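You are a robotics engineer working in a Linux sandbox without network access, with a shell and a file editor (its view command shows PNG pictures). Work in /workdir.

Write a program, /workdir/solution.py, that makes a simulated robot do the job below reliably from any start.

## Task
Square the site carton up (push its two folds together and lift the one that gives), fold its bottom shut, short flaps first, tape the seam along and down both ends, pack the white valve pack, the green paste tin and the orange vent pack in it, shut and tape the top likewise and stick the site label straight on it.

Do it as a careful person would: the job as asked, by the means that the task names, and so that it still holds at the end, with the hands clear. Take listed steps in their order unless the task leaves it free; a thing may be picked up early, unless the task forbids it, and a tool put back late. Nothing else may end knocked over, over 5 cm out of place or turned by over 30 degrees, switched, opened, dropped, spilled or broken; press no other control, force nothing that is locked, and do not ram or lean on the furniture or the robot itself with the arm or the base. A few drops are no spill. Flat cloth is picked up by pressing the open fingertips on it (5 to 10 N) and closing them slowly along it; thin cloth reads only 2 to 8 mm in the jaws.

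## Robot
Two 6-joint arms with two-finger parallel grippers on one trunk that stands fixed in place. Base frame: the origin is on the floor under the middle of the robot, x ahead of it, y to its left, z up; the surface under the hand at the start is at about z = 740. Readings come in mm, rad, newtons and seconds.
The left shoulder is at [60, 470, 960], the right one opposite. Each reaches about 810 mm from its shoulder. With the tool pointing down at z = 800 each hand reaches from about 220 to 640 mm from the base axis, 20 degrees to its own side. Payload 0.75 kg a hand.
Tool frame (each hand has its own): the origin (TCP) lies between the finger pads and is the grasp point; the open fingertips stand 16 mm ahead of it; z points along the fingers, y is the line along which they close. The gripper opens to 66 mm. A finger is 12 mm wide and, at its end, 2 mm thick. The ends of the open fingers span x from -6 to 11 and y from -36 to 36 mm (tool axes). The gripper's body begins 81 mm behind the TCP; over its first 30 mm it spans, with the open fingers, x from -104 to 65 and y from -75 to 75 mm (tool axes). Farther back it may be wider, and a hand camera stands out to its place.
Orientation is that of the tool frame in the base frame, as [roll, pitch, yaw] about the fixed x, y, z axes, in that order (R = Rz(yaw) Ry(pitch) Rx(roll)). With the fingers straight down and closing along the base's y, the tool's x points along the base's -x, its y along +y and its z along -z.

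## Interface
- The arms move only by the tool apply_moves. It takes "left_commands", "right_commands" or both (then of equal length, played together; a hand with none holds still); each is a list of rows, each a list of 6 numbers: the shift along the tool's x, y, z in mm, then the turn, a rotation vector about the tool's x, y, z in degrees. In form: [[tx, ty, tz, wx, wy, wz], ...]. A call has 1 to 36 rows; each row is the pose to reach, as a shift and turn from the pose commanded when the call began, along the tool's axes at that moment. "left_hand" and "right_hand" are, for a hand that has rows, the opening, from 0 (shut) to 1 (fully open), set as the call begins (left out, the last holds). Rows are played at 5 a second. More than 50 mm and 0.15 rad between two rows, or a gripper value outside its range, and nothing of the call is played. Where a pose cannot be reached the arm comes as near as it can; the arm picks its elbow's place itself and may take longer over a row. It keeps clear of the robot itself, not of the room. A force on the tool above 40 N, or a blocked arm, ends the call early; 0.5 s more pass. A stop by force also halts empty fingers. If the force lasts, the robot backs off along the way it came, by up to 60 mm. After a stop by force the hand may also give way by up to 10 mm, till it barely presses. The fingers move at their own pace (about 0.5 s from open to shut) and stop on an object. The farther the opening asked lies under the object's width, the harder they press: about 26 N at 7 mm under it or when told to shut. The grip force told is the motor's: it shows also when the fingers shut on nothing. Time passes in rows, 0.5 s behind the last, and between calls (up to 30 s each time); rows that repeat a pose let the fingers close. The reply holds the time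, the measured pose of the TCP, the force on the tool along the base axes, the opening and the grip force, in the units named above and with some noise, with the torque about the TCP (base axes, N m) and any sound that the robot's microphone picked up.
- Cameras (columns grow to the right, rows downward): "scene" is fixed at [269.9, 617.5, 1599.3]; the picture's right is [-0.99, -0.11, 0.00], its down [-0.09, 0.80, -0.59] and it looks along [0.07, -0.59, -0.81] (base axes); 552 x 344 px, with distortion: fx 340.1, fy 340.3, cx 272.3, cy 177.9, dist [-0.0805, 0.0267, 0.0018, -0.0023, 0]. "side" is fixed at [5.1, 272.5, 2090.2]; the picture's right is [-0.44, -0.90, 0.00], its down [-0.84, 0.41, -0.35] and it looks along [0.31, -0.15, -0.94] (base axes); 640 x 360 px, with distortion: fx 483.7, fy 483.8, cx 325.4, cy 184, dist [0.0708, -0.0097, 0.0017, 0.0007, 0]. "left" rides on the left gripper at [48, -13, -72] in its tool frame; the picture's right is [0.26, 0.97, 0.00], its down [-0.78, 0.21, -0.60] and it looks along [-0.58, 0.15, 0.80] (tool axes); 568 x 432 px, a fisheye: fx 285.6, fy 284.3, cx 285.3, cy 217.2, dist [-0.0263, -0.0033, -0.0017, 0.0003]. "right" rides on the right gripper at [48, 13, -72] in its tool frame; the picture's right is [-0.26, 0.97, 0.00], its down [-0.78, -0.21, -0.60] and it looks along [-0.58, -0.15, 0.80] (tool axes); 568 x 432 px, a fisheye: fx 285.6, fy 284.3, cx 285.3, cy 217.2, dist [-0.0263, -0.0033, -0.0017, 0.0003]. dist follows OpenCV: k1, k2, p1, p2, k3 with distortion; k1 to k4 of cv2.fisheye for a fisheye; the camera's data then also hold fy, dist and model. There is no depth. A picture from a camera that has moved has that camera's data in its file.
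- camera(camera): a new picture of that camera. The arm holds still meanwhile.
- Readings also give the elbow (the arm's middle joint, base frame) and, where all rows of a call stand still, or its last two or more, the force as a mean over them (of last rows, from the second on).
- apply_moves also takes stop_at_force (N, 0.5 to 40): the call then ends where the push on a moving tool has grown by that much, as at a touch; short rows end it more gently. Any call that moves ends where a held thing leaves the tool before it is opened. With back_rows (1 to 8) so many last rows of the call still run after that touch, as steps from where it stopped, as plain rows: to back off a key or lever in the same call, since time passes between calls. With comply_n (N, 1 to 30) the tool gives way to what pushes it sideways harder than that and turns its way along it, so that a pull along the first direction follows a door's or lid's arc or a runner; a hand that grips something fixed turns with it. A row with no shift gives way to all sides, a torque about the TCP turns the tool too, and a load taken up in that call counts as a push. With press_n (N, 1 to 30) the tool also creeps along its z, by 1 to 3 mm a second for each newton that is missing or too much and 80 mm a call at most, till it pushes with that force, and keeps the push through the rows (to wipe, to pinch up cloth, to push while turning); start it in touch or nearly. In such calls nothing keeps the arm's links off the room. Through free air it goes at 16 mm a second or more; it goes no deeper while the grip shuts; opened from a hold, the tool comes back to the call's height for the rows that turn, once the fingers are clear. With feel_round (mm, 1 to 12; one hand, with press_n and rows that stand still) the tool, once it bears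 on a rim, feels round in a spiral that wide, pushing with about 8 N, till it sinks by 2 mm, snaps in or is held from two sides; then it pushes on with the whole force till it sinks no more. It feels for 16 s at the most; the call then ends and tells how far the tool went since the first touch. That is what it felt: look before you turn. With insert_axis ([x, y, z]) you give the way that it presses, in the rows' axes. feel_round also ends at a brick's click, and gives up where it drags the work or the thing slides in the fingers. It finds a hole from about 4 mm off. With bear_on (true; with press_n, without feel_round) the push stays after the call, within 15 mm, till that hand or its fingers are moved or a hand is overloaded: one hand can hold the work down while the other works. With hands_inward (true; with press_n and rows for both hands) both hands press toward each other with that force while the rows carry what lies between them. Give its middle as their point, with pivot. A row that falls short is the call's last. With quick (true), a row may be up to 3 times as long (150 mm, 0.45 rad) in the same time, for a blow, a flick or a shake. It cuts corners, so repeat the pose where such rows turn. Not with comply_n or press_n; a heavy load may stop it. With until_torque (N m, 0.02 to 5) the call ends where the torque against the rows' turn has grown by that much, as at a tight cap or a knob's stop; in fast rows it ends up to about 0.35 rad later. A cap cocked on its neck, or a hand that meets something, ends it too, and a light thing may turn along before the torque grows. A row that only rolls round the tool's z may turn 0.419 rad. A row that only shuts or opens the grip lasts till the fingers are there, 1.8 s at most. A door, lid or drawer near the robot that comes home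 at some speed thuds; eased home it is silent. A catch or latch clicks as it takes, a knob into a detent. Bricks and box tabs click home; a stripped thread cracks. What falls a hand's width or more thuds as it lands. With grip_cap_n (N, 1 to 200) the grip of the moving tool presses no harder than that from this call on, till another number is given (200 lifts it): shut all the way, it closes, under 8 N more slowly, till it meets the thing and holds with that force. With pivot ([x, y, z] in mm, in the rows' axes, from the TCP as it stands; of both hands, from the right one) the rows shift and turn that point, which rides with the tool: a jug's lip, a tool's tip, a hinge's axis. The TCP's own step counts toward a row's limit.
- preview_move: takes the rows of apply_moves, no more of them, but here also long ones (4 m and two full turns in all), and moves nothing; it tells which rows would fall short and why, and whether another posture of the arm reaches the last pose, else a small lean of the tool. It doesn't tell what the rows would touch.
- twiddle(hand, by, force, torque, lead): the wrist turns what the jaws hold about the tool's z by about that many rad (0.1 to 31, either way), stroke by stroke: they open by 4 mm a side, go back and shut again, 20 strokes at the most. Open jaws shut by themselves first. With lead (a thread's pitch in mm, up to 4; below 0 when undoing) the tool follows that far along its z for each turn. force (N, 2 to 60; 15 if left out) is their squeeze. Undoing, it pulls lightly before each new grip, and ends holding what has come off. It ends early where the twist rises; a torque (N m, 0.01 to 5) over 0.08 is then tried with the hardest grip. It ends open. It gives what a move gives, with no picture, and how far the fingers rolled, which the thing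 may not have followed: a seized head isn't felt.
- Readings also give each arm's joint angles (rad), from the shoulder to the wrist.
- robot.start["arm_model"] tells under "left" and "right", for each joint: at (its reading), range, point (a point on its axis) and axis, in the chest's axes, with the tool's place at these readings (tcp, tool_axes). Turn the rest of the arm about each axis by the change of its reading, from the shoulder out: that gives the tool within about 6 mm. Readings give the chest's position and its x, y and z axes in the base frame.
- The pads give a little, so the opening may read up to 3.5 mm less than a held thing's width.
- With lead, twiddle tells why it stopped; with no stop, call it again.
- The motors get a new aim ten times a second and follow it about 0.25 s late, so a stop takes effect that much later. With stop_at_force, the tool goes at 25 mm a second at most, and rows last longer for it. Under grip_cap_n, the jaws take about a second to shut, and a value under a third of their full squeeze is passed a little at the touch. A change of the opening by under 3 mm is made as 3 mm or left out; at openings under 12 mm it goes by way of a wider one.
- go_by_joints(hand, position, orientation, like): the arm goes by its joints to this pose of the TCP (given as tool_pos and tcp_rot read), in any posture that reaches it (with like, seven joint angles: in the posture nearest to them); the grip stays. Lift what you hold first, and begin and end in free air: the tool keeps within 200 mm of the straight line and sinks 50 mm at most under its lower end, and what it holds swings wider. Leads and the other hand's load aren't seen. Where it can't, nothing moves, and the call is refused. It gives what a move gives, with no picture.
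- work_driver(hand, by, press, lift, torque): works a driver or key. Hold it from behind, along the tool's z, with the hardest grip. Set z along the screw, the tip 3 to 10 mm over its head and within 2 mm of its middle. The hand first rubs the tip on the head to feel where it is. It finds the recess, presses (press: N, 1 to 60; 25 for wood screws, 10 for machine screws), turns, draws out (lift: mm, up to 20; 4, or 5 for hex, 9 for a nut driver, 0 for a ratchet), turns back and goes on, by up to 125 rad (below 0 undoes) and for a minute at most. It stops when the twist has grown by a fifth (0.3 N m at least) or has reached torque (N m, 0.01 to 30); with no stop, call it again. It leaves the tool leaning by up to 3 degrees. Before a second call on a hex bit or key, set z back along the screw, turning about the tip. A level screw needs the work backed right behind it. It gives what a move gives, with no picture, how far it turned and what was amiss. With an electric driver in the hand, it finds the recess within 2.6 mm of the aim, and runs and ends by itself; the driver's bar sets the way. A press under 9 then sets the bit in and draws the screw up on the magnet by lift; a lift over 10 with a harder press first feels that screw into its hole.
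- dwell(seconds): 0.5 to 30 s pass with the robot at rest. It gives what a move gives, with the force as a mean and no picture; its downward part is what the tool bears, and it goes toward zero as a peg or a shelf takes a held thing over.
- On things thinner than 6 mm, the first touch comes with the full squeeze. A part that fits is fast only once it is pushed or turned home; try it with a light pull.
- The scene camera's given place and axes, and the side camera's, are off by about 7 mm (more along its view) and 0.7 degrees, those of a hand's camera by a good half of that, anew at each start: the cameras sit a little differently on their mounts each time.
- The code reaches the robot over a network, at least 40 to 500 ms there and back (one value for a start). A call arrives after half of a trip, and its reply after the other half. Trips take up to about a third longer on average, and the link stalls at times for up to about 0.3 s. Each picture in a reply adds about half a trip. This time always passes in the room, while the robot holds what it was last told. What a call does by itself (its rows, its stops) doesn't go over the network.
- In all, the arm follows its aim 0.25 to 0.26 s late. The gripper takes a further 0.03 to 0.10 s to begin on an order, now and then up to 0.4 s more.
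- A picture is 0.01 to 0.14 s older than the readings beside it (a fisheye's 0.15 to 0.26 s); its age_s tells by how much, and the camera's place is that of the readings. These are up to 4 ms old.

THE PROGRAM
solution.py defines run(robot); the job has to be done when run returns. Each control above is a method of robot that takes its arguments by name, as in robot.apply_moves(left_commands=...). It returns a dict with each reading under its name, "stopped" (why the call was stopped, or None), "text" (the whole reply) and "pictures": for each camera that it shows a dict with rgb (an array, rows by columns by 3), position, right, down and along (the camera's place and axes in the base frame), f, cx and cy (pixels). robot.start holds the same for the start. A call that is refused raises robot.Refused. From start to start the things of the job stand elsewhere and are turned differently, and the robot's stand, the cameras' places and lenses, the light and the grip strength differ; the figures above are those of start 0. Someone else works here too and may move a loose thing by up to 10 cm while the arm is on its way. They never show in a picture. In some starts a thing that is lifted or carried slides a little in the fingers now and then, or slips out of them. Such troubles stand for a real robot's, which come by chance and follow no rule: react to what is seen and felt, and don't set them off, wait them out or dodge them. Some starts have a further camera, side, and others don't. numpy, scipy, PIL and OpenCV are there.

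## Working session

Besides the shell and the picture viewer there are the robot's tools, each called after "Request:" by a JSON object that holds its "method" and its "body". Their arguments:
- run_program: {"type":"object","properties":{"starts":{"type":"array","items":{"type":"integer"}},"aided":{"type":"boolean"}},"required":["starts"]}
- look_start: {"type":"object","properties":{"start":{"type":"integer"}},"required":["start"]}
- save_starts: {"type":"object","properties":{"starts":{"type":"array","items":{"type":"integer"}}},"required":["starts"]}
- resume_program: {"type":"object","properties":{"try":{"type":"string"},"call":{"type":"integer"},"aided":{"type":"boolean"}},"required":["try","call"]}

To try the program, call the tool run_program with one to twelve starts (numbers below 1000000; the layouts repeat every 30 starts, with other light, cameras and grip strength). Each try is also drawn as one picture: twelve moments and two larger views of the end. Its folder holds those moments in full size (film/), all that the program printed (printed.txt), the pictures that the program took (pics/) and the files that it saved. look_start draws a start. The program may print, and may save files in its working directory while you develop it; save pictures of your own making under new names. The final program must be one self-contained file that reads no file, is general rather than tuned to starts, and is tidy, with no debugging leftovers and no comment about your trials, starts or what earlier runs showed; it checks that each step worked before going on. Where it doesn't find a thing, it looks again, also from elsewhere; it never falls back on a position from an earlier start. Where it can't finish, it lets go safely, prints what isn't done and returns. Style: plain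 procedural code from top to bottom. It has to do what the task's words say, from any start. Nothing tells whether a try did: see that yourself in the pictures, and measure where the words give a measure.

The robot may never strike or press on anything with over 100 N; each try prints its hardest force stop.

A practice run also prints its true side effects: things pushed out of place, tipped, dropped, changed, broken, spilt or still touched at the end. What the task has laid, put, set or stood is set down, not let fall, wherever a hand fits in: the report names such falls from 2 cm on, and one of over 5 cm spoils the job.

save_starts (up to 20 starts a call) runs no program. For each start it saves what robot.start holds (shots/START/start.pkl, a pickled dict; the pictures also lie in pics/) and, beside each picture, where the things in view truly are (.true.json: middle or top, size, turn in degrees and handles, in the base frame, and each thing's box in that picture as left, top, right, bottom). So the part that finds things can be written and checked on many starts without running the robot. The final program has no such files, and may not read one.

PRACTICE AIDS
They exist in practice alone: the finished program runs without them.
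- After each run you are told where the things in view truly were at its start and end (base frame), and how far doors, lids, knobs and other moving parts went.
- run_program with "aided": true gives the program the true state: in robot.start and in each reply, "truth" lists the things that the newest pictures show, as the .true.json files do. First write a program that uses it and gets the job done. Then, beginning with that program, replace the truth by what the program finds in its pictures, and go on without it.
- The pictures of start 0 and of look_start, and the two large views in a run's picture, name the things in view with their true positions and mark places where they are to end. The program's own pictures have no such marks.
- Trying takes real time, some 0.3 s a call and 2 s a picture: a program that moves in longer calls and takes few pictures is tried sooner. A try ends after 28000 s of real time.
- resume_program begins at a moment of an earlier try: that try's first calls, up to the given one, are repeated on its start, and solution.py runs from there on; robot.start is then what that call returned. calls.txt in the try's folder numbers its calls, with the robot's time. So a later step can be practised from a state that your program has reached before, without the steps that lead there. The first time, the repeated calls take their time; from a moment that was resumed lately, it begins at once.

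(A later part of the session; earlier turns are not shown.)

```bash
cd /workdir; cat solution.py; wc -l src/*.py; cat src/z_run.py; cat dev.py; cat tools/mis.sh tools/dryall.sh tools/stub.sh
```

```text
import sys; sys.path.insert(0,'/workdir')
from dev import *
def run(robot): go(robot,0,14,retry=True)
   542 src/a_core.py
   171 src/b_room.py
    59 src/c_carton.py
   171 src/d_sight.py
   146 src/e_things.py
   130 src/f_poses.py
   258 src/g_plans.py
   132 src/h_look.py
   320 src/i_goods.py
   239 src/j_square.py
   235 src/k_fold.py
    99 src/l_pack.py
    97 src/z_run.py
  2599 total


# ---------------------------------------------------------------- the job

def put_gun_back():
    if np.abs(gap(S["at"]["tape gun"], S["gun home"])).max() > 20:
        take_gun()
        lay_gun(around(S["gun home"]))


def park():
    for hand in SIDE:
        travel(hand, PARKED, grip={hand: 66})


STEPS = (("look the bench over", take_stock), ("make room", prepare_squaring),
         ("square the carton up", square_up), ("stand it up", stand_up),
         ("fold its bottom shut", lambda: shut_end(138)), ("tape the bottom", lambda: tape_shut("bottom", 138)), ("turn it over", turn_over),
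         *((f"pack the {name}", lambda name=name: pack(name)) for name in GOODS),
         ("fold its top shut", lambda: shut_end(130)), ("tape the top", lambda: tape_shut("top", 130)), ("stick the label on", stick_label),
         ("put the tape gun back", put_gun_back), ("clear the hands", park))


def lift_clear(hand):
    """Take a hand away from what it touches: straight up out of the carton, or else back along its fingers."""
    T = tool(hand)
    inside = "carton" in S and (np.abs(at(inv(S["carton"]["K"]) @ T, TIP)) < [105, 70, 50]).all()
    withdraw(hand, *((0, 170) if inside else (70, 60)), 50)


def let_go():
    """After a mishap: stop pushing, put down what is still held, and take both hands clear."""
    if any(S["push"][hand].any() for hand in SIDE):
        bear({hand: 0 * Z for hand in SIDE})
    take_readings(S["robot"].dwell(seconds=1.5))
    for hand in SIDE:
        trust_reading(hand)
    holder, name, taken = S.get("in hand", (None, None, None))
    if holder and opening(holder) < 12:
        del S["in hand"]
        S["at"][name] = placed(*(tool(holder) @ inv(taken))[:2, 3], 0)
        S["fallen"].add(name)
        holder = None
    for hand in SIDE:
        if hand != holder:
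            carry(hand)
            set_grip(hand, min(66, opening(hand) + 24), grip_cap_n=200)
            if np.abs(joints(hand) - PARKED).max() > 0.1:
                lift_clear(hand)
    if holder:
        withdraw(holder, 0, 170 if name in GOODS and "carton" in S else 40)
        if name in GOODS:
            travel(holder, shifted(S["at"][name] @ taken, 30 * Z), speed=130)
            set_down(S["at"][name])
        else:
            lay_gun(around(S["at"][name]))
    park()


def gather():
    """Find again what has slipped out of a hand."""
    for name in sorted(S["fallen"] & set(GOODS)):
        if "carton" in S and see_carton(S["carton"]) and seen_inside(name):
            S["packed"].add(name)
        else:
            search(name)
        S["fallen"].remove(name)
    if "tape gun" in S["fallen"]:
        recover_gun()


def attempt(step):
    """Do a step; after a mishap, free the hands and begin it anew from what is then seen."""
    for S["mishaps"] in range(4):
        try:
            gather()
            return step()
        except (Trouble, S["robot"].Refused) as trouble:
            print("Mishap:", trouble)
            for _ in range(3):
                try:
                    let_go()
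                    break
                except (Trouble, S["robot"].Refused) as further:
                    print("While letting go:", further)
    raise Trouble("too many mishaps")


def run(robot):
    begin(robot)
    for k, (name, step) in enumerate(STEPS):
        try:
            attempt(step)
        except Trouble:
            print("Not done:", "; ".join(name for name, _ in STEPS[k:]))
            return
    print("Not done for certain: " + "; ".join(S["doubts"]) if S["doubts"] else "The carton is packed, taped and labelled.")
"""development harness: loads src/*.py into one namespace, logs calls, saves checkpoints for resume"""
import glob, pickle, os, json, sys, time, traceback
for _f in sorted(glob.glob('/workdir/src/*.py')):
    exec(compile(open(_f).read(), _f, 'exec'), globals())
np.set_printoptions(precision=1, suppress=True, linewidth=200)
NM={'flat carton':'site carton','feeder':'site label','tape gun':'blue tape gun','leaflet':'carton leaflet','valve pack':'white valve pack','paste tin':'green paste tin','vent pack':'orange vent pack'}
LOG=[None]
def log(*a):
    s=' '.join(f'{x:.1f}' if isinstance(x,float) else str(x) for x in a)
    if LOG[0]: LOG[0].write(f"{S['robot'].n:4d} {s}\n"); LOG[0].flush()
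    else: print(s)
SKIP=('play','follow','swing','g','bear','set_grip','where','<lambda>','<listcomp>','go','run','settle','look','<module>','wrapped')
def where():
    return '/'.join([f.name for f in traceback.extract_stack() if f.name not in SKIP and '/workdir/src' in f.filename][-2:])
class Counted:
    def __init__(s, robot, n=0): s.r = robot; s.n = n; s.start = robot.start; s.Refused = robot.Refused; s.truth = {}; s.note(robot.start); s.fresh=[]
    def note(s, r):
        for t in r.get('truth') or []: s.truth[t['name']] = dict(t, call=s.n)
    def __getattr__(s, k):
        f = getattr(s.r, k)
        def g(**kw):
            s.n += 1; os.makedirs('replies',exist_ok=True)
            if s.n<=REPLAY[1]:
                src=os.path.realpath(f'/workdir/runs/{REPLAY[0]}/replies/{s.n}.pkl'); kind,r=pickle.load(open(src,'rb')); os.symlink(src,f'replies/{s.n}.pkl')
                assert kind==k,f'replay differs at {s.n}: {kind} was recorded, {k} is asked'
            else:
                r = f(**kw); r={a:b for a,b in r.items() if a!='pictures' or k=='camera'}; pickle.dump((k,r),open(f'replies/{s.n}.pkl','wb'))
            s.note(r); s.fresh = r.get('truth') or s.fresh
            if r.get('stopped'): log('  [stopped:', r['stopped'][:90], where(), ']')
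            extra = [l[:150] for l in r.get('text', '').split('\n') if l and not l.startswith(('clock', 'left_', 'right_', 'chest', 'taken', 'left joints', 'right joints','stop','heard: rip'))]
            if extra: log('  [', extra, where(), ']')
            fr=[x for x in traceback.extract_stack() if '/workdir/src' in x.filename and x.name not in SKIP]
            t=f"{s.n} {k[:6]} {fr[-1].name if fr else ''}:{fr[-1].lineno if fr else ''} "+(kw.get('camera') or '')
            for h in SIDE:
                if h+'_commands' in kw: t+=f" {h[0].upper()}{len(kw[h+'_commands'])} {np.array(r[h+'_tool_pos']).round()} F{np.array(r[h+'_force']).round()} w{r[h+'_grip_width']}"
            open('trace.txt','a').write(t+' '+' '.join(l for l in r.get('text','').split('\n') if l.startswith('heard'))+'\n')
            return r
        return g
REPLAY=['',0]
def live(): return S['robot'].n>=REPLAY[1]
def checkpoint(name):
    r = S['robot']; d = {k: v for k, v in S.items() if k != 'robot'}; tr = os.path.basename(os.getcwd())
    pickle.dump((d, r.n, r.truth, tr), open(f'/workdir/state/{name}.pkl', 'wb')); log('CHECKPOINT', name, tr, r.n)
def offline(name):
    import types
    d, n, truth, tr = pickle.load(open(f'/workdir/state/{name}.pkl', 'rb')); S.update({"parts":dict(THINGS),"fallen":set(),"packed":set(),**d},mishaps=0,doubts=[]); S['robot']=types.SimpleNamespace(truth=truth,n=n,tr=tr); return truth
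def restore(robot, name):
    truth=offline(name); S['robot'] = Counted(robot, S['robot'].n); S['robot'].truth = {**truth, **S['robot'].truth}
def surveyed(n):
    T=offline(f'cal{n}'); S.update(pickle.load(open(f'/workdir/data/found{n}.pkl','rb')))
    for h in SIDE: carry(h)
    return T
def startno(): return int(os.getcwd().split('start')[-1].split('_')[0])
def tru(name): return S['robot'].truth[name]
def truthpose(T,name):
    t=T.get(NM[name])
    if not t: return None
    G=placed(*t['centre'][:2],t['yaw'])
    return {'flat carton':G@pose(75*X),'feeder':G@spun(90*Z),'leaflet':G@spun(90*Z)@pose(-96*X)}.get(name,G)
def frame_fit():
    """rigid map from the truth's frame to mine, from the things found in the survey"""
    P=[(truthpose(S['robot'].truth,n)[:3,3],S['at'][n][:3,3]) for n in THINGS if n!='leaflet' and NM[n] in S['robot'].truth]
    a,b=np.array(P).transpose(1,0,2)
    S['frame']=placed(*least_squares(lambda p:(at(placed(*p,0),a)-b)[:,:2].ravel(),np.zeros(3),loss='soft_l1').x,0)
def mine(p): return at(S.get('frame',np.eye(4)),p)
def peek(cams=('scene',)):
    for c in cams: S['robot'].camera(camera=c)
def carton_error(box,age=4):
    """truth minus model: shift, turn, true upper flaps, true shear"""
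    T=S['robot'].truth; H={(s,e):hinge(box,s,e)[:3,3] for s in range(4) for e in(1,-1)}; a=[]; b=[]; up=np.full(4,np.nan); low=up.copy()
    for n,t in T.items():
        if n.endswith('flap') and t['call']>=S['robot'].n-age:
            p=mine(t['pivot']); k=min(H,key=lambda k:np.linalg.norm(H[k]-p)); a.append(H[k]); b.append(p); (up if k[1]>0 else low)[k[0]]=t['now']
    if len(a)<3: return None
    a,b=np.array(a),np.array(b); Rm=Rotation.align_vectors(b-b.mean(0),a-a.mean(0))[0].as_matrix()
    d=b.mean(0)+Rm@(box['K'][:3,3]-a.mean(0))-box['K'][:3,3]
    w=[T[k] for k in('site carton left wall','site carton right wall') if k in T]
    return d,angles(Rm),up,low,max(w,key=lambda t:t['call'])['now']-90
def true_K(box):
    e=carton_error(box); return pose(box['K'][:3,3]+e[0],turn(e[1])@box['K'][:3,:3])
def carton_report(box,label=''):
    e=carton_error(box); K=box['K']
    if e: log(label,'K',K[:3,3].round(),round(yaw_of(K)),'err',e[0],e[1],'upper',box['upper'].round(),'true',e[2].round(),'shear %.0f/%.0f'%(box['shear'],e[4]))
    else: log(label,'K',K[:3,3].round(),round(yaw_of(K)),'upper',box['upper'].round(),'shear %.0f'%box['shear'])
def gun_true():
    t=tru('blue tape gun'); R0=(tool(R)@inv(S['in hand'][2]))[:3,:3]; c=np.array(t['centre']); h=np.array(t['handles'][0])-c
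    def res(w):
        M=turn(w)@R0
        return np.r_[(M@[-93,-18,0]-h)/0.5,(np.degrees(np.arccos(np.clip(M[2,2],-1,1)))-t['tilt'])/0.4,wrap(yaw_of(M)-t['yaw'])*np.hypot(*M[:2,0])/0.4,w/50]
    return S['frame']@pose(c,turn(least_squares(res,np.zeros(3)).x)@R0)@pose(-29*Z)
def wrap_fn(name,after):
    f=globals()[name]
    def wrapped(*a,**k):
        r=f(*a,**k)
        try: after(r,*a,**k)
        except Exception as e: log('   (report failed',name,repr(e)[:80],')')
        return r
    globals()[name]=wrapped
def spy(*names):
    """after each live move made directly by these functions, take a picture and log the truth"""
    def after(r,paths,*a,**k):
        fr=[x for x in traceback.extract_stack() if '/workdir/src' in x.filename and x.name not in SKIP]
        if fr[-1].name not in names: return
        if not live() and pickle.load(open(f"/workdir/runs/{REPLAY[0]}/replies/{S['robot'].n+1}.pkl",'rb'))[0]!='camera': return
        peek(); T=S['robot'].truth; t=T['site carton']; e=carton_error(S['carton'],0) if 'carton' in S and fr[-1].name!='open_fold' else None
        s=f"   {fr[-1].name}:{fr[-1].lineno}"+''.join(f" {h[0].upper()} lag{gap(forward(h,S['aim'][h]),tool(h))[:3]} F{force(h).round()} w{opening(h)}" for h in paths)
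        w=max((T[k] for k in('site carton left wall','site carton right wall')),key=lambda t:t['call'])['now']
        if e and fr[-1].name!='fold_over': s+=f" K{e[0].round()}{e[1].round()} up{e[2].round()} sh{e[4]:.0f}"
        else: s+=f" C{t['centre']} y{t['yaw']} t{t['tilt']} wall {w}"
        if S.get('in hand',(0,0))[1]=='tape gun' and 'carton' in S and T['blue tape gun']['call']==S['robot'].n:
            K=true_K(S['carton']) if e else S['carton']['K']; G=inv(K)@gun_true(); s+=f" roller{at(G,ROLLER)} pitch {np.degrees(np.arctan2(-G[2,0],G[2,1])):.0f} axle{np.degrees(np.arcsin(G[[0,2],2])).round()} {' '.join(x[7:] for x in S['reply']['text'].split(chr(10)) if x.startswith('heard'))} seam{(inv(S['carton']['K'])@S.get('seam',K))[[0,2],3]}"
        log(s)
    wrap_fn('play',after)
def watch():
    def a_fit(r,box,views,*a,**k):
        S['share']=r[1]; os.path.exists(f"fit{S['robot'].n}.pkl") or pickle.dump((box,[{k:v for k,v in w.items() if k not in('tones','clear')} for w in views],a,k,{k:v for k,v in S.items() if k!='robot'},S['robot'].truth,S['robot'].n),open(f"fit{S['robot'].n}.pkl",'wb'))
    wrap_fn('fit_carton',a_fit)
    wrap_fn('see_carton',lambda r,*a,**k:carton_report(r,f"{where().split('/')[-1]} share {S['share']:.2f}"))
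    def a_see(r,name,*a,**k):
        T=S['at'][name]; G=truthpose(S['robot'].truth,name) if S['robot'].fresh else None
        log(where().split('/')[-1],name,r is not False,T[:2,3].round(),round(yaw_of(T)),*(('err',(mine(G[:3,3])-T[:3,3])[:2],float(wrap(yaw_of(S['frame']@G)-yaw_of(T),180))) if G is not None else ()))
    wrap_fn('see',a_see); wrap_fn('still_there',a_see)
    def a_gun(r,*a):
        G=tool(R)@inv(S['in hand'][2]); log('held gun',r,'off grip',gap(GUN_GRIP,S['in hand'][2]),*(('roller err',at(gun_true(),ROLLER)-at(G,ROLLER)) if S['robot'].fresh else ()))
    wrap_fn('see_held_gun',a_gun)
    f=globals()['let_go']
    def noted_let_go():
        e=sys.exc_info()[1]; log('   AT',' < '.join(f'{f.name}:{f.lineno}' for f in traceback.extract_tb(e.__traceback__)[::-1] if f.name not in SKIP)); peek(); f()
    globals()['let_go']=noted_let_go
def go(robot,first=0,last=99,tag='s',source=None,before=None,replay=('',0),retry=False):
    """run the steps first..last with a checkpoint after each"""
    REPLAY[:]=replay; n=startno(); LOG[0]=open('log.txt','w'); globals()['print']=log
    if first==0: begin(Counted(robot))
    elif source=='cal':
        surveyed(n); t=S['robot']; S['robot']=Counted(robot,t.n); S['robot'].truth=t.truth; frame_fit()
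    else: restore(robot,source or f'{tag}{n}_{first}')
    watch()
    if before: before()
    for k in range(first,min(last+1,len(STEPS))):
        log('==',k,STEPS[k][0],'t=%.0f'%S['reply']['clock'])
        try: attempt(STEPS[k][1]) if retry else STEPS[k][1]()
        except Exception as e:
            log('FAILED',repr(e),' < '.join(f'{f.name}:{f.lineno}' for f in traceback.extract_tb(e.__traceback__)[::-1] if f.name!='wrapped')); peek(); return
        if k==0 and S['robot'].truth: frame_fit()
        checkpoint(f'{tag}{n}_{k+1}')
    log('END t=%.0f'%S['reply']['clock'])
def replay_view(tr,n):
    rep=lambda k:pickle.load(open(f'/workdir/runs/{tr}/replies/{k}.pkl','rb'))[1]
    r=S['robot']; S['robot']=type('R',(),dict(dwell=lambda s,**k:rep(n-1),camera=lambda s,**k:rep(n)))()
    v=look(list(rep(n)['pictures'])[0]); S['robot']=r
    for t in rep(n).get('truth') or []: r.truth[t['name']]=dict(t,call=n)
    return v
def why(hand,poses,skip=(),width=None):
    out=[]
    for T in poses:
        q=inverse(hand,T)
        if q is None: out.append('far'); continue
        b=arm_balls(hand,q,width); d={n:distance(b,bl) for n,bl in S['room'].items() if n not in skip}
        j=np.argmin(np.minimum(q-LOW,HIGH-q)); d[f'ease(q{j+1},q3={np.degrees(q[2]):.0f},q5={np.degrees(q[4]):.0f})']=3*ease(q); n=min(d,key=d.get); out.append(f'{n}:{d[n]:.0f}')
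    return ' '.join(out)
def survey_views(n):
    T=offline(f'cal{n}'); V=pickle.load(open(f'/workdir/data/views{n}.pkl','rb')); S['white']={}
    for v in V:
        if 'arms' not in v: v['arms']=np.vstack([arm_balls(h,v['read']+S['offset'][h] if v['name']==h else PARKED,66) for h in SIDE])
    balance(V); return T,V
def draw(view,parts,zoom=1,others=[]):
    im=view['rgb'][:,:,::-1].copy(); im[uncovered(view)==0]//=2; im[uncovered(view)==0,0]+=50; im=cv2.resize(im,None,fx=zoom,fy=zoom,interpolation=cv2.INTER_CUBIC)
    r=rim_profiles(parts,view,others,3,6.)
    if r:
        for p,f in zip(r['pixels'],r['free']): cv2.circle(im,tuple(int(x) for x in (p+.5)*zoom),1,(0,255,0) if f else (255,0,255),-1)
    return cv2.rotate(im,cv2.ROTATE_180)
def sheet(ims,cols=3,w=480,out='/workdir/view/a.png'):
    sys.path.insert(0, '/workdir/tools'); from mont import mont
    mont(ims, out, cols, w)
#!/bin/bash
# mishaps, stops and checks of a try
for d in $(ls -d /workdir/runs/$1_start* | sort -V); do echo "--- ${d##*/} $(grep -c . $d/trace.txt) calls"; grep -v "^ *[0-9]* ==\|CHECKPOINT\| share \|True\|held gun\|spans\|Packed\|Label left\|heard: snap\|Tape: 227 mm along the seam, and down the ends 50 mm and 50 mm" $d/log.txt | sed 's/; the commanded pose is now th.* \([a-z_]*\/[a-z_]*\) \]/ \1]/; s/; the commanded pose is now the measured one//' | cut -c1-${W:-170} | head -${N:-30}; done
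cd /workdir; (timeout 570 python tools/dry.py $(seq 0 2 28) > /tmp/d1.txt 2>&1 &  timeout 570 python tools/dry.py $(seq 1 2 29) > /tmp/d2.txt 2>&1; wait); cat /tmp/d1.txt /tmp/d2.txt | sed -E 's/ [0-9]+:[0-9]+\/[0-4]\b//g' | cut -c1-300
#!/bin/bash
printf "import sys; sys.path.insert(0,'/workdir')\nfrom dev import *\ndef run(robot): go(robot,$1)\n" > /workdir/solution.py; cat /workdir/solution.py | tail -1
```

```bash
cd /workdir; cat src/i_goods.py
```

```text
# ---------------------------------------------------------------- handling the goods and the gun

BENCH_LENGTH = 1300.0


def on_bench(balls, inset):
    x, y = balls[:, 0], balls[:, 1]
    return x.min() > S["edge"] + inset and S["left edge"] - BENCH_LENGTH + inset < y.min() and y.max() < S["left edge"] - inset


def good_balls(name, T):
    return outline(shape(name, T)[:1], 20)


def spread_for(name):
    return min(66, size_of(name)[1] + 17)


def rate_grip(hand, name, T, grip):
    """How well a hand takes a good that stands at T."""
    return margin(hand, [backed(T @ grip, 60), T @ grip, shifted(T @ grip, 30 * Z)], ("bench", name), spread_for(name))


def grips_for(name, T):
    """The hands and grips that can take a good at T; awkward ones only if no plain one has room."""
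    slide, rated = {"valve pack": 22, "paste tin": 6, "vent pack": 9}[name], []
    for depth, roll, along in product((15, 11), (0, 10, -10), (0, slide, -slide)):
        for lean, hand, heading in product((0, 24, 12, 36, 48), (L, R), headings(name)):
            grip = good_grip(name, heading, lean, along, roll, depth)
            rated.append((rate_grip(hand, name, T, grip) - abs(roll) / 3 + (depth - 15) / 2, hand, grip))
        if sum(rating > 12 for rating, hand, _ in rated if hand == L) > 3:
            break
    least = max(min(12, max(rating for rating, hand, _ in rated if hand == L) - 4), 3)
    return sum(([(hand, grip) for rating, h, grip in rated if h == hand and rating > least][:12] for hand in SIDE), [])


def take_good(hand, name, grip):
    """Pick a good up, where it has just been seen. Returns the tool's pose in its frame."""
    travel(hand, backed(S["at"][name] @ grip, 60), grip={hand: spread_for(name)})
    if not still_there(name, hand):
        raise Trouble(f"the {name} is no longer where it was")
    T = S["at"][name] @ grip
    follow({hand: [backed(T, 25), T]}, 50)
    settle({hand: T})
    if np.abs(set_grip(hand, 0, 8, grip_cap_n=10) + 1 - np.array(size_of(name)[1:])).min() > 5:
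        raise Trouble(f"the {name} was not caught squarely")
    taken = inv(S["at"][name]) @ tool(hand)
    taken = taken @ pose((inv(taken) @ grip)[1, 3] * Y)
    del S["room"][name]
    carry(hand, good_balls(name, inv(taken)), 1.0)
    S["in hand"] = (hand, name, taken)
    follow({hand: [shifted(T, 30 * Z)]}, 50)
    return taken


def check_hold():
    hand, name, _ = S["in hand"]
    if opening(hand) < 12:
        raise Trouble(f"the {name} has slipped out of the fingers")


def release():
    """Open the hand that holds a thing, which is then where the hand has brought it."""
    hand, name, taken = S.pop("in hand")
    T = tool(hand) @ inv(taken)
    set_grip(hand, 54 if name == "tape gun" else spread_for(name), grip_cap_n=200)
    carry(hand)
    note(name, placed(*T[:2, 3], yaw_of(T)))


def set_down(place):
    """Lower the thing in the hand onto the bench, and lift the hand off."""
    hand, _, taken = S["in hand"]
    T = place @ taken
    check_hold()
    follow({hand: [shifted(T, 8 * Z)]}, 50)
    if (tool(hand) - T)[2, 3] < 14:
        follow({hand: [shifted(T, -1 * Z)]}, 20, push={hand: -1.5 * Z})
    release()
    follow({hand: [shifted(T, 65 * Z)]}, 70)
    set_grip(hand, 66, 1)


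def move_good(name, suits):
    """Take a good to the nearest free place that suits. False if no hand can do so at present."""
    T, things = S["at"][name], room(("bench", "stand", name))
    grips = grips_for(name, T)
    spots = sorted(product(np.arange(S["edge"] + 40, 620, 20), range(-120, 560, 20)), key=lambda p: np.hypot(*(p - T[:2, 3])))
    for (x, y), spin in product(spots, (0, 25, -25, 50, -50, 75, -75, 100, -100, 125, -125)) if grips else ():
        place = placed(x, y, yaw_of(T) + spin)
        balls = good_balls(name, place)
        if on_bench(balls, 10) and distance(balls, things) > 30 and suits(place):
            rating, (hand, grip) = choose(lambda hand, grip: rate_grip(hand, name, place, grip), grips, 10)
            if rating >= 10:
                travel(hand, shifted(place @ take_good(hand, name, grip), 30 * Z), speed=130)
                set_down(place)
                return True
    return False


def plan_shove(name, point, way, by):
    """A hand and its poses to push a thing some mm along a way with shut fingers, from a point on its side on."""
    def poses(heading, lean, spin):
        start = tip_at(point - 24 * way, turn(heading * Z) @ axes([sind(lean), 0, -cosd(lean)], x=-X) @ turn(spin * Z))
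        return [backed(start, 70), start, shifted(start, (by + 18) * way), shifted(start, by * way)]

    def rate(hand, *option):
        return worst((lambda: margin(hand, poses(*option)[:2], ("bench",), 0),
                      lambda: margin(hand, poses(*option)[1:], ("bench", name), 0)))

    rating, (hand, *option) = choose(rate, product(SIDE, range(-90, 91, 30), (20, 35, 48), (0, 90, -90)), 7)
    return rating, hand, poses(*option)


def shove(name, hand, poses):
    travel(hand, poses[0], then=poses, grip={hand: 0})
    settle({hand: poses[0]})
    follow({hand: poses[1:]}, 30)
    note(name, shifted(S["at"][name], (poses[-1] - poses[1])[:3, 3]))
    withdraw(hand, 70, 40)
    set_grip(hand, 66, 1)


def shove_good(name):
    """Push a good that stands too tight to be gripped out into the open. False if that cannot be done."""
    T, things = S["at"][name], room(("bench", "stand", name))
    keep = min(4, distance(good_balls(name, T), things) - 3)
    for by, side in product((30, 55, 80, 110), range(0, 360, 30 if is_round(name) else 90)):
        way = T[:3, :3] @ turn(side * Z) @ X
        places = [shifted(T, d * way) for d in np.linspace(0, by, 7)]
        swept = np.vstack([good_balls(name, place) for place in places])
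        if on_bench(swept, 0) and distance(swept, things) > keep:
            rating, *plan = plan_shove(name, T[:3, 3] - size_of(name)[side // 90 % 2] / 2 * way + 12 * Z, way, by)
            if rating > 2 and any(rate_grip(hand, name, places[-1], grip) > 10 for hand, grip in grips_for(name, places[-1])):
                shove(name, *plan)
                return True
    return False


def make_room(zones):
    """Move the goods and the gun out of some blocks. Returns the goods that have to stay in them."""
    def clear(name, T, by):
        return distance(good_balls(name, T), zones) > by

    for _ in range(9):
        blocking = [name for name in GOODS if not clear(name, S["at"][name], 0)]
        for name in blocking:
            see(name)
            if clear(name, S["at"][name], 0) or move_good(name, lambda T: clear(name, T, 15)):
                break
        else:
            if not any(shove_good(name) for name in blocking if not grips_for(name, S["at"][name])):
                break
    G = S["at"]["tape gun"]
    if distance(moved(G, GUN_BALLS), zones) < 0 or rate_gun(G, GUN_GRIP) < 10:
        take_gun()
        places = product(np.arange(S["edge"] + 130, 600, 25), range(-720, -440, 25), (15, 25, 5))
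        places = sorted(places, key=lambda p: np.hypot(*(p[:2] - G[:2, 3])) + abs(p[2] - 15))
        lay_gun([placed(*p) for p in places], lambda T: min(distance(moved(T, GUN_BALLS), zones) + 5, rate_gun(T, GUN_GRIP)))
    return set(blocking)


def rate_gun(G, grip):
    return margin(R, [shifted(G @ grip, rise * Z) for rise in (0, 70)], ("bench", "tape gun"), 54)


def askew(skew):
    G = S["at"]["tape gun"]
    return turned(G, at(G, GUN_GRIP[:3, 3]), skew * Z)


def plan_gun():
    return choose(lambda slant, skew: rate_gun(askew(skew), gun_grip(slant)), product((45, 39, 33), (0, 5, -5, 9, -9)), 8)


def by_the_tail(G, sense, lean, share):
    """The hand's way from the end of the lying gun's handle up to where the gun hangs, over a share of its length."""
    foot = placed(*at(G, [-128, -18, 29])[:2], yaw_of(G))
    rotation = axes([sind(lean), 0, -cosd(lean)], y=sense * np.sign(G[2, 2]) * Y)
    arc = [(280 * share * (1 - cosd(a)), 23 + 257 * sind(a)) for a in range(0, 91, 15)] + [(20 + 280 * share, 315)]
    return [foot @ pose([x, 0, z], rotation) for x, z in arc]


def dangling(A, B, laps):
    """The hand's way between two poses with the gun hanging from it: the line of its jaws stays level."""
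    spin = wrap(yaw_of(B @ spun(90 * Z)) - yaw_of(A @ spun(90 * Z))) + 360 * laps
    poses = [between(A, turned(B, B[:3, 3], -spin * Z), t) for t in np.linspace(0, 1, 9)]
    return [turned(T, T[:3, 3], spin * k / 8 * Z) for k, T in enumerate(poses)]


def plan_trailing(G):
    """A hand and its ways to lift the gun by the tail, carry it and trail it down as nearly as can be as it lay at rest."""
    things, skip = room(("bench", "stand", "tape gun")), ("bench", "tape gun")

    def ways(hand, T, sense):
        options = [by_the_tail(T, sense, *manner) for manner in product((0, 15, -15, 30, -30, 42, -42), (0.5, 0.2, 0.8))]
        return [way for way in options if margin(hand, way, skip, 54) > 3][:4]

    ups = {(hand, sense): ways(hand, G, sense) for hand, sense in product((R, L), (1, -1))}
    places = [turned(T, T[:3, 3], spin * Z) for spin in (0, 40, -40, 90, -90, 180) for T in around(S["gun rest"])[:12:2]]
    for place, (hand, sense) in product(places + [placed(x, -60, 15) for x in (560, 480)], ups):
        if ups[hand, sense] and on_bench(moved(place, GUN_BALLS[7:]), 10) and distance(moved(place, GUN_BALLS), things) > 15:
            for down, up, laps in product(ways(hand, place, sense), ups[hand, sense], (0, 1, -1)):
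                across = dangling(up[-1], down[-1], laps)
                hanging = np.vstack([moved(pose(T[:3, 3]), lattice([0], [0], [-130, -240], 65)) for T in across])
                if margin(hand, across, skip, 54) > 3 and distance(hanging, things) > 0:
                    return hand, up, across, down[::-1], place
    raise Trouble("the tape gun lies where it cannot be taken")


def trail_gun():
    """Lift a gun that lies badly by the end of its handle, so that it swings down, and trail it onto its proper face."""
    hand, up, across, down, place = plan_trailing(S["at"]["tape gun"])
    travel(hand, shifted(up[0], 70 * Z), then=up + down, grip={hand: 54})
    follow({hand: up[:1]}, 50)
    settle({hand: up[0]})
    if abs(set_grip(hand, 0, 8, grip_cap_n=10) - 22) > 4:
        raise Trouble("the tape gun's handle was missed")
    carry(hand, np.zeros((0, 4)), 4.0)
    follow({hand: up[1:]}, 60)
    follow({hand: across[1:]}, 80)
    follow({hand: down[1:]}, 50)
    set_grip(hand, 54, grip_cap_n=200)
    carry(hand)
    note("tape gun", place)
    withdraw(hand, 0, 70)


def recover_gun():
    """Find the gun where it has fallen, and lay it so that it is out of the way and can be taken as before."""
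    for _ in range(6):
        G = search("tape gun")
        if abs(G[2, 2]) < 0.5:
            rating, *plan = plan_shove("tape gun", at(G, [34, 8, 54]) + 36 * Z, -G[:3, 2], 50)
            if rating < 0:
                break
            shove("tape gun", *plan)
        elif G[2, 2] < 0 or plan_gun()[0] < 0:
            trail_gun()
        else:
            S["fallen"].remove("tape gun")
            if np.hypot(*(G - S["gun rest"])[:2, 3]) > 60:
                take_gun()
                lay_gun(around(S["gun rest"]))
            return
    raise Trouble("the tape gun could not be laid right")


def take_gun():
    """Pick the gun up by its handle; where the wrist needs it, the hand comes askew and the jaws turn the gun."""
    see("tape gun", (R,))
    rating, (slant, skew) = plan_gun()
    if rating < -8:
        S["fallen"].add("tape gun")
        raise Trouble("the tape gun cannot be gripped as it lies")
    travel(R, shifted(askew(skew) @ gun_grip(slant), 70 * Z), grip={R: 54})
    if not still_there("tape gun", R):
        raise Trouble("the tape gun is no longer where it was")
    T = askew(skew) @ gun_grip(slant)
    follow({R: [shifted(T, 35 * Z), T]}, 50)
    settle({R: T}, 1)
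    if abs(set_grip(R, 0, 5, grip_cap_n=200) - 22) > 4:
        raise Trouble("the tape gun's handle was missed")
    del S["room"]["tape gun"]
    S["gun slant"], views = slant, [look(R)]
    S["gun parallax"] = fit(lambda p: shape("tape gun", tool(R) @ pose(p) @ inv(gun_grip(slant))), [0, 0, 0], [5, 5, 5], views, (), 20, 8)[0]
    hold_gun(gun_grip(51))
    follow({R: [shifted(T, 70 * Z)]}, 40)


def hold_gun(taken):
    S["in hand"] = (R, "tape gun", taken)
    carry(R, moved(inv(taken), GUN_BALLS), 4.0, at(inv(taken), [15, -5, 29]), at(inv(taken), ROLLER))


def see_held_gun():
    """Find how the gun lies in the jaws, which it turns in under its own weight. False if it has slid too far to work with."""
    check_hold()
    taken, views = S["in hand"][2], [look(R)]

    def varied(p):
        return shifted(turned(taken, taken[:3, 3], p[3:]), p[:3])

    def best(guesses, spread):
        tries = [fit(lambda p: shape("tape gun", tool(R) @ pose(S["gun parallax"]) @ inv(varied(p))),
                     [along, 0, out, 0, droop, 0], spread, views, (), 20, 8) for along, out, droop in guesses]
        return max(tries, key=lambda t: t[1] - 0.002 * np.linalg.norm(t[0]))[:2]

    near = best(((0, 0, 0), (0, 0, 8), (0, 0, -8), (-12, 0, -8), (12, 0, 0)), [4, 0.5, 1.5, 1.5, 6, 0.7])
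    far = best(product((-24, -8, 8), (0, 14), (-25, -10, 5, 20)), [8, 0.5, 6, 1.5, 8, 0.7])
    numbers, share = far if far[1] > max(near[1] + 0.12, 0.48) else near
    if share > 0.4:
        hold_gun(varied(numbers))
    off = gap(gun_grip(51), S["in hand"][2])
    return abs(off[2]) < 8 and abs(off[4]) < 14


def rate_rest(T):
    """How well the gun can lie at a place and be taken from there."""
    balls = moved(T, GUN_BALLS)
    return worst((lambda: 99 if on_bench(balls[7:], 25) and on_bench(balls, -25) else -99,
                  lambda: distance(balls, room(("bench", "stand", "tape gun"))), lambda: rate_gun(T, gun_grip(S["gun slant"]))))


def lay_gun(places, suits=lambda T: 99):
    """Lay the gun down at the first of some places that has room and suits."""
    _, (place,) = choose(lambda T: worst((lambda: rate_rest(T), lambda: suits(T))), [(T,) for T in places], 18)
    travel(R, shifted(place @ gun_grip(S["gun slant"]), 70 * Z), speed=120)
    see_held_gun()
    S["gun rest"] = place
    S["in hand"] = (R, "tape gun", pose(S["in hand"][2][:3, 3], gun_grip(S["gun slant"])[:3, :3]))
    set_down(place)


def around(T):
    """Places close to one, the closest first."""
    options = sorted(product((0, 14, -14, 24), (0, -14, 14), (0, 6, -6, 12, -12)), key=lambda d: np.hypot(*d[:2]) + 2 * abs(d[2]))
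    return [placed(T[0, 3] + dx, T[1, 3] + dy, yaw_of(T) + spin) for dx, dy, spin in options]
```

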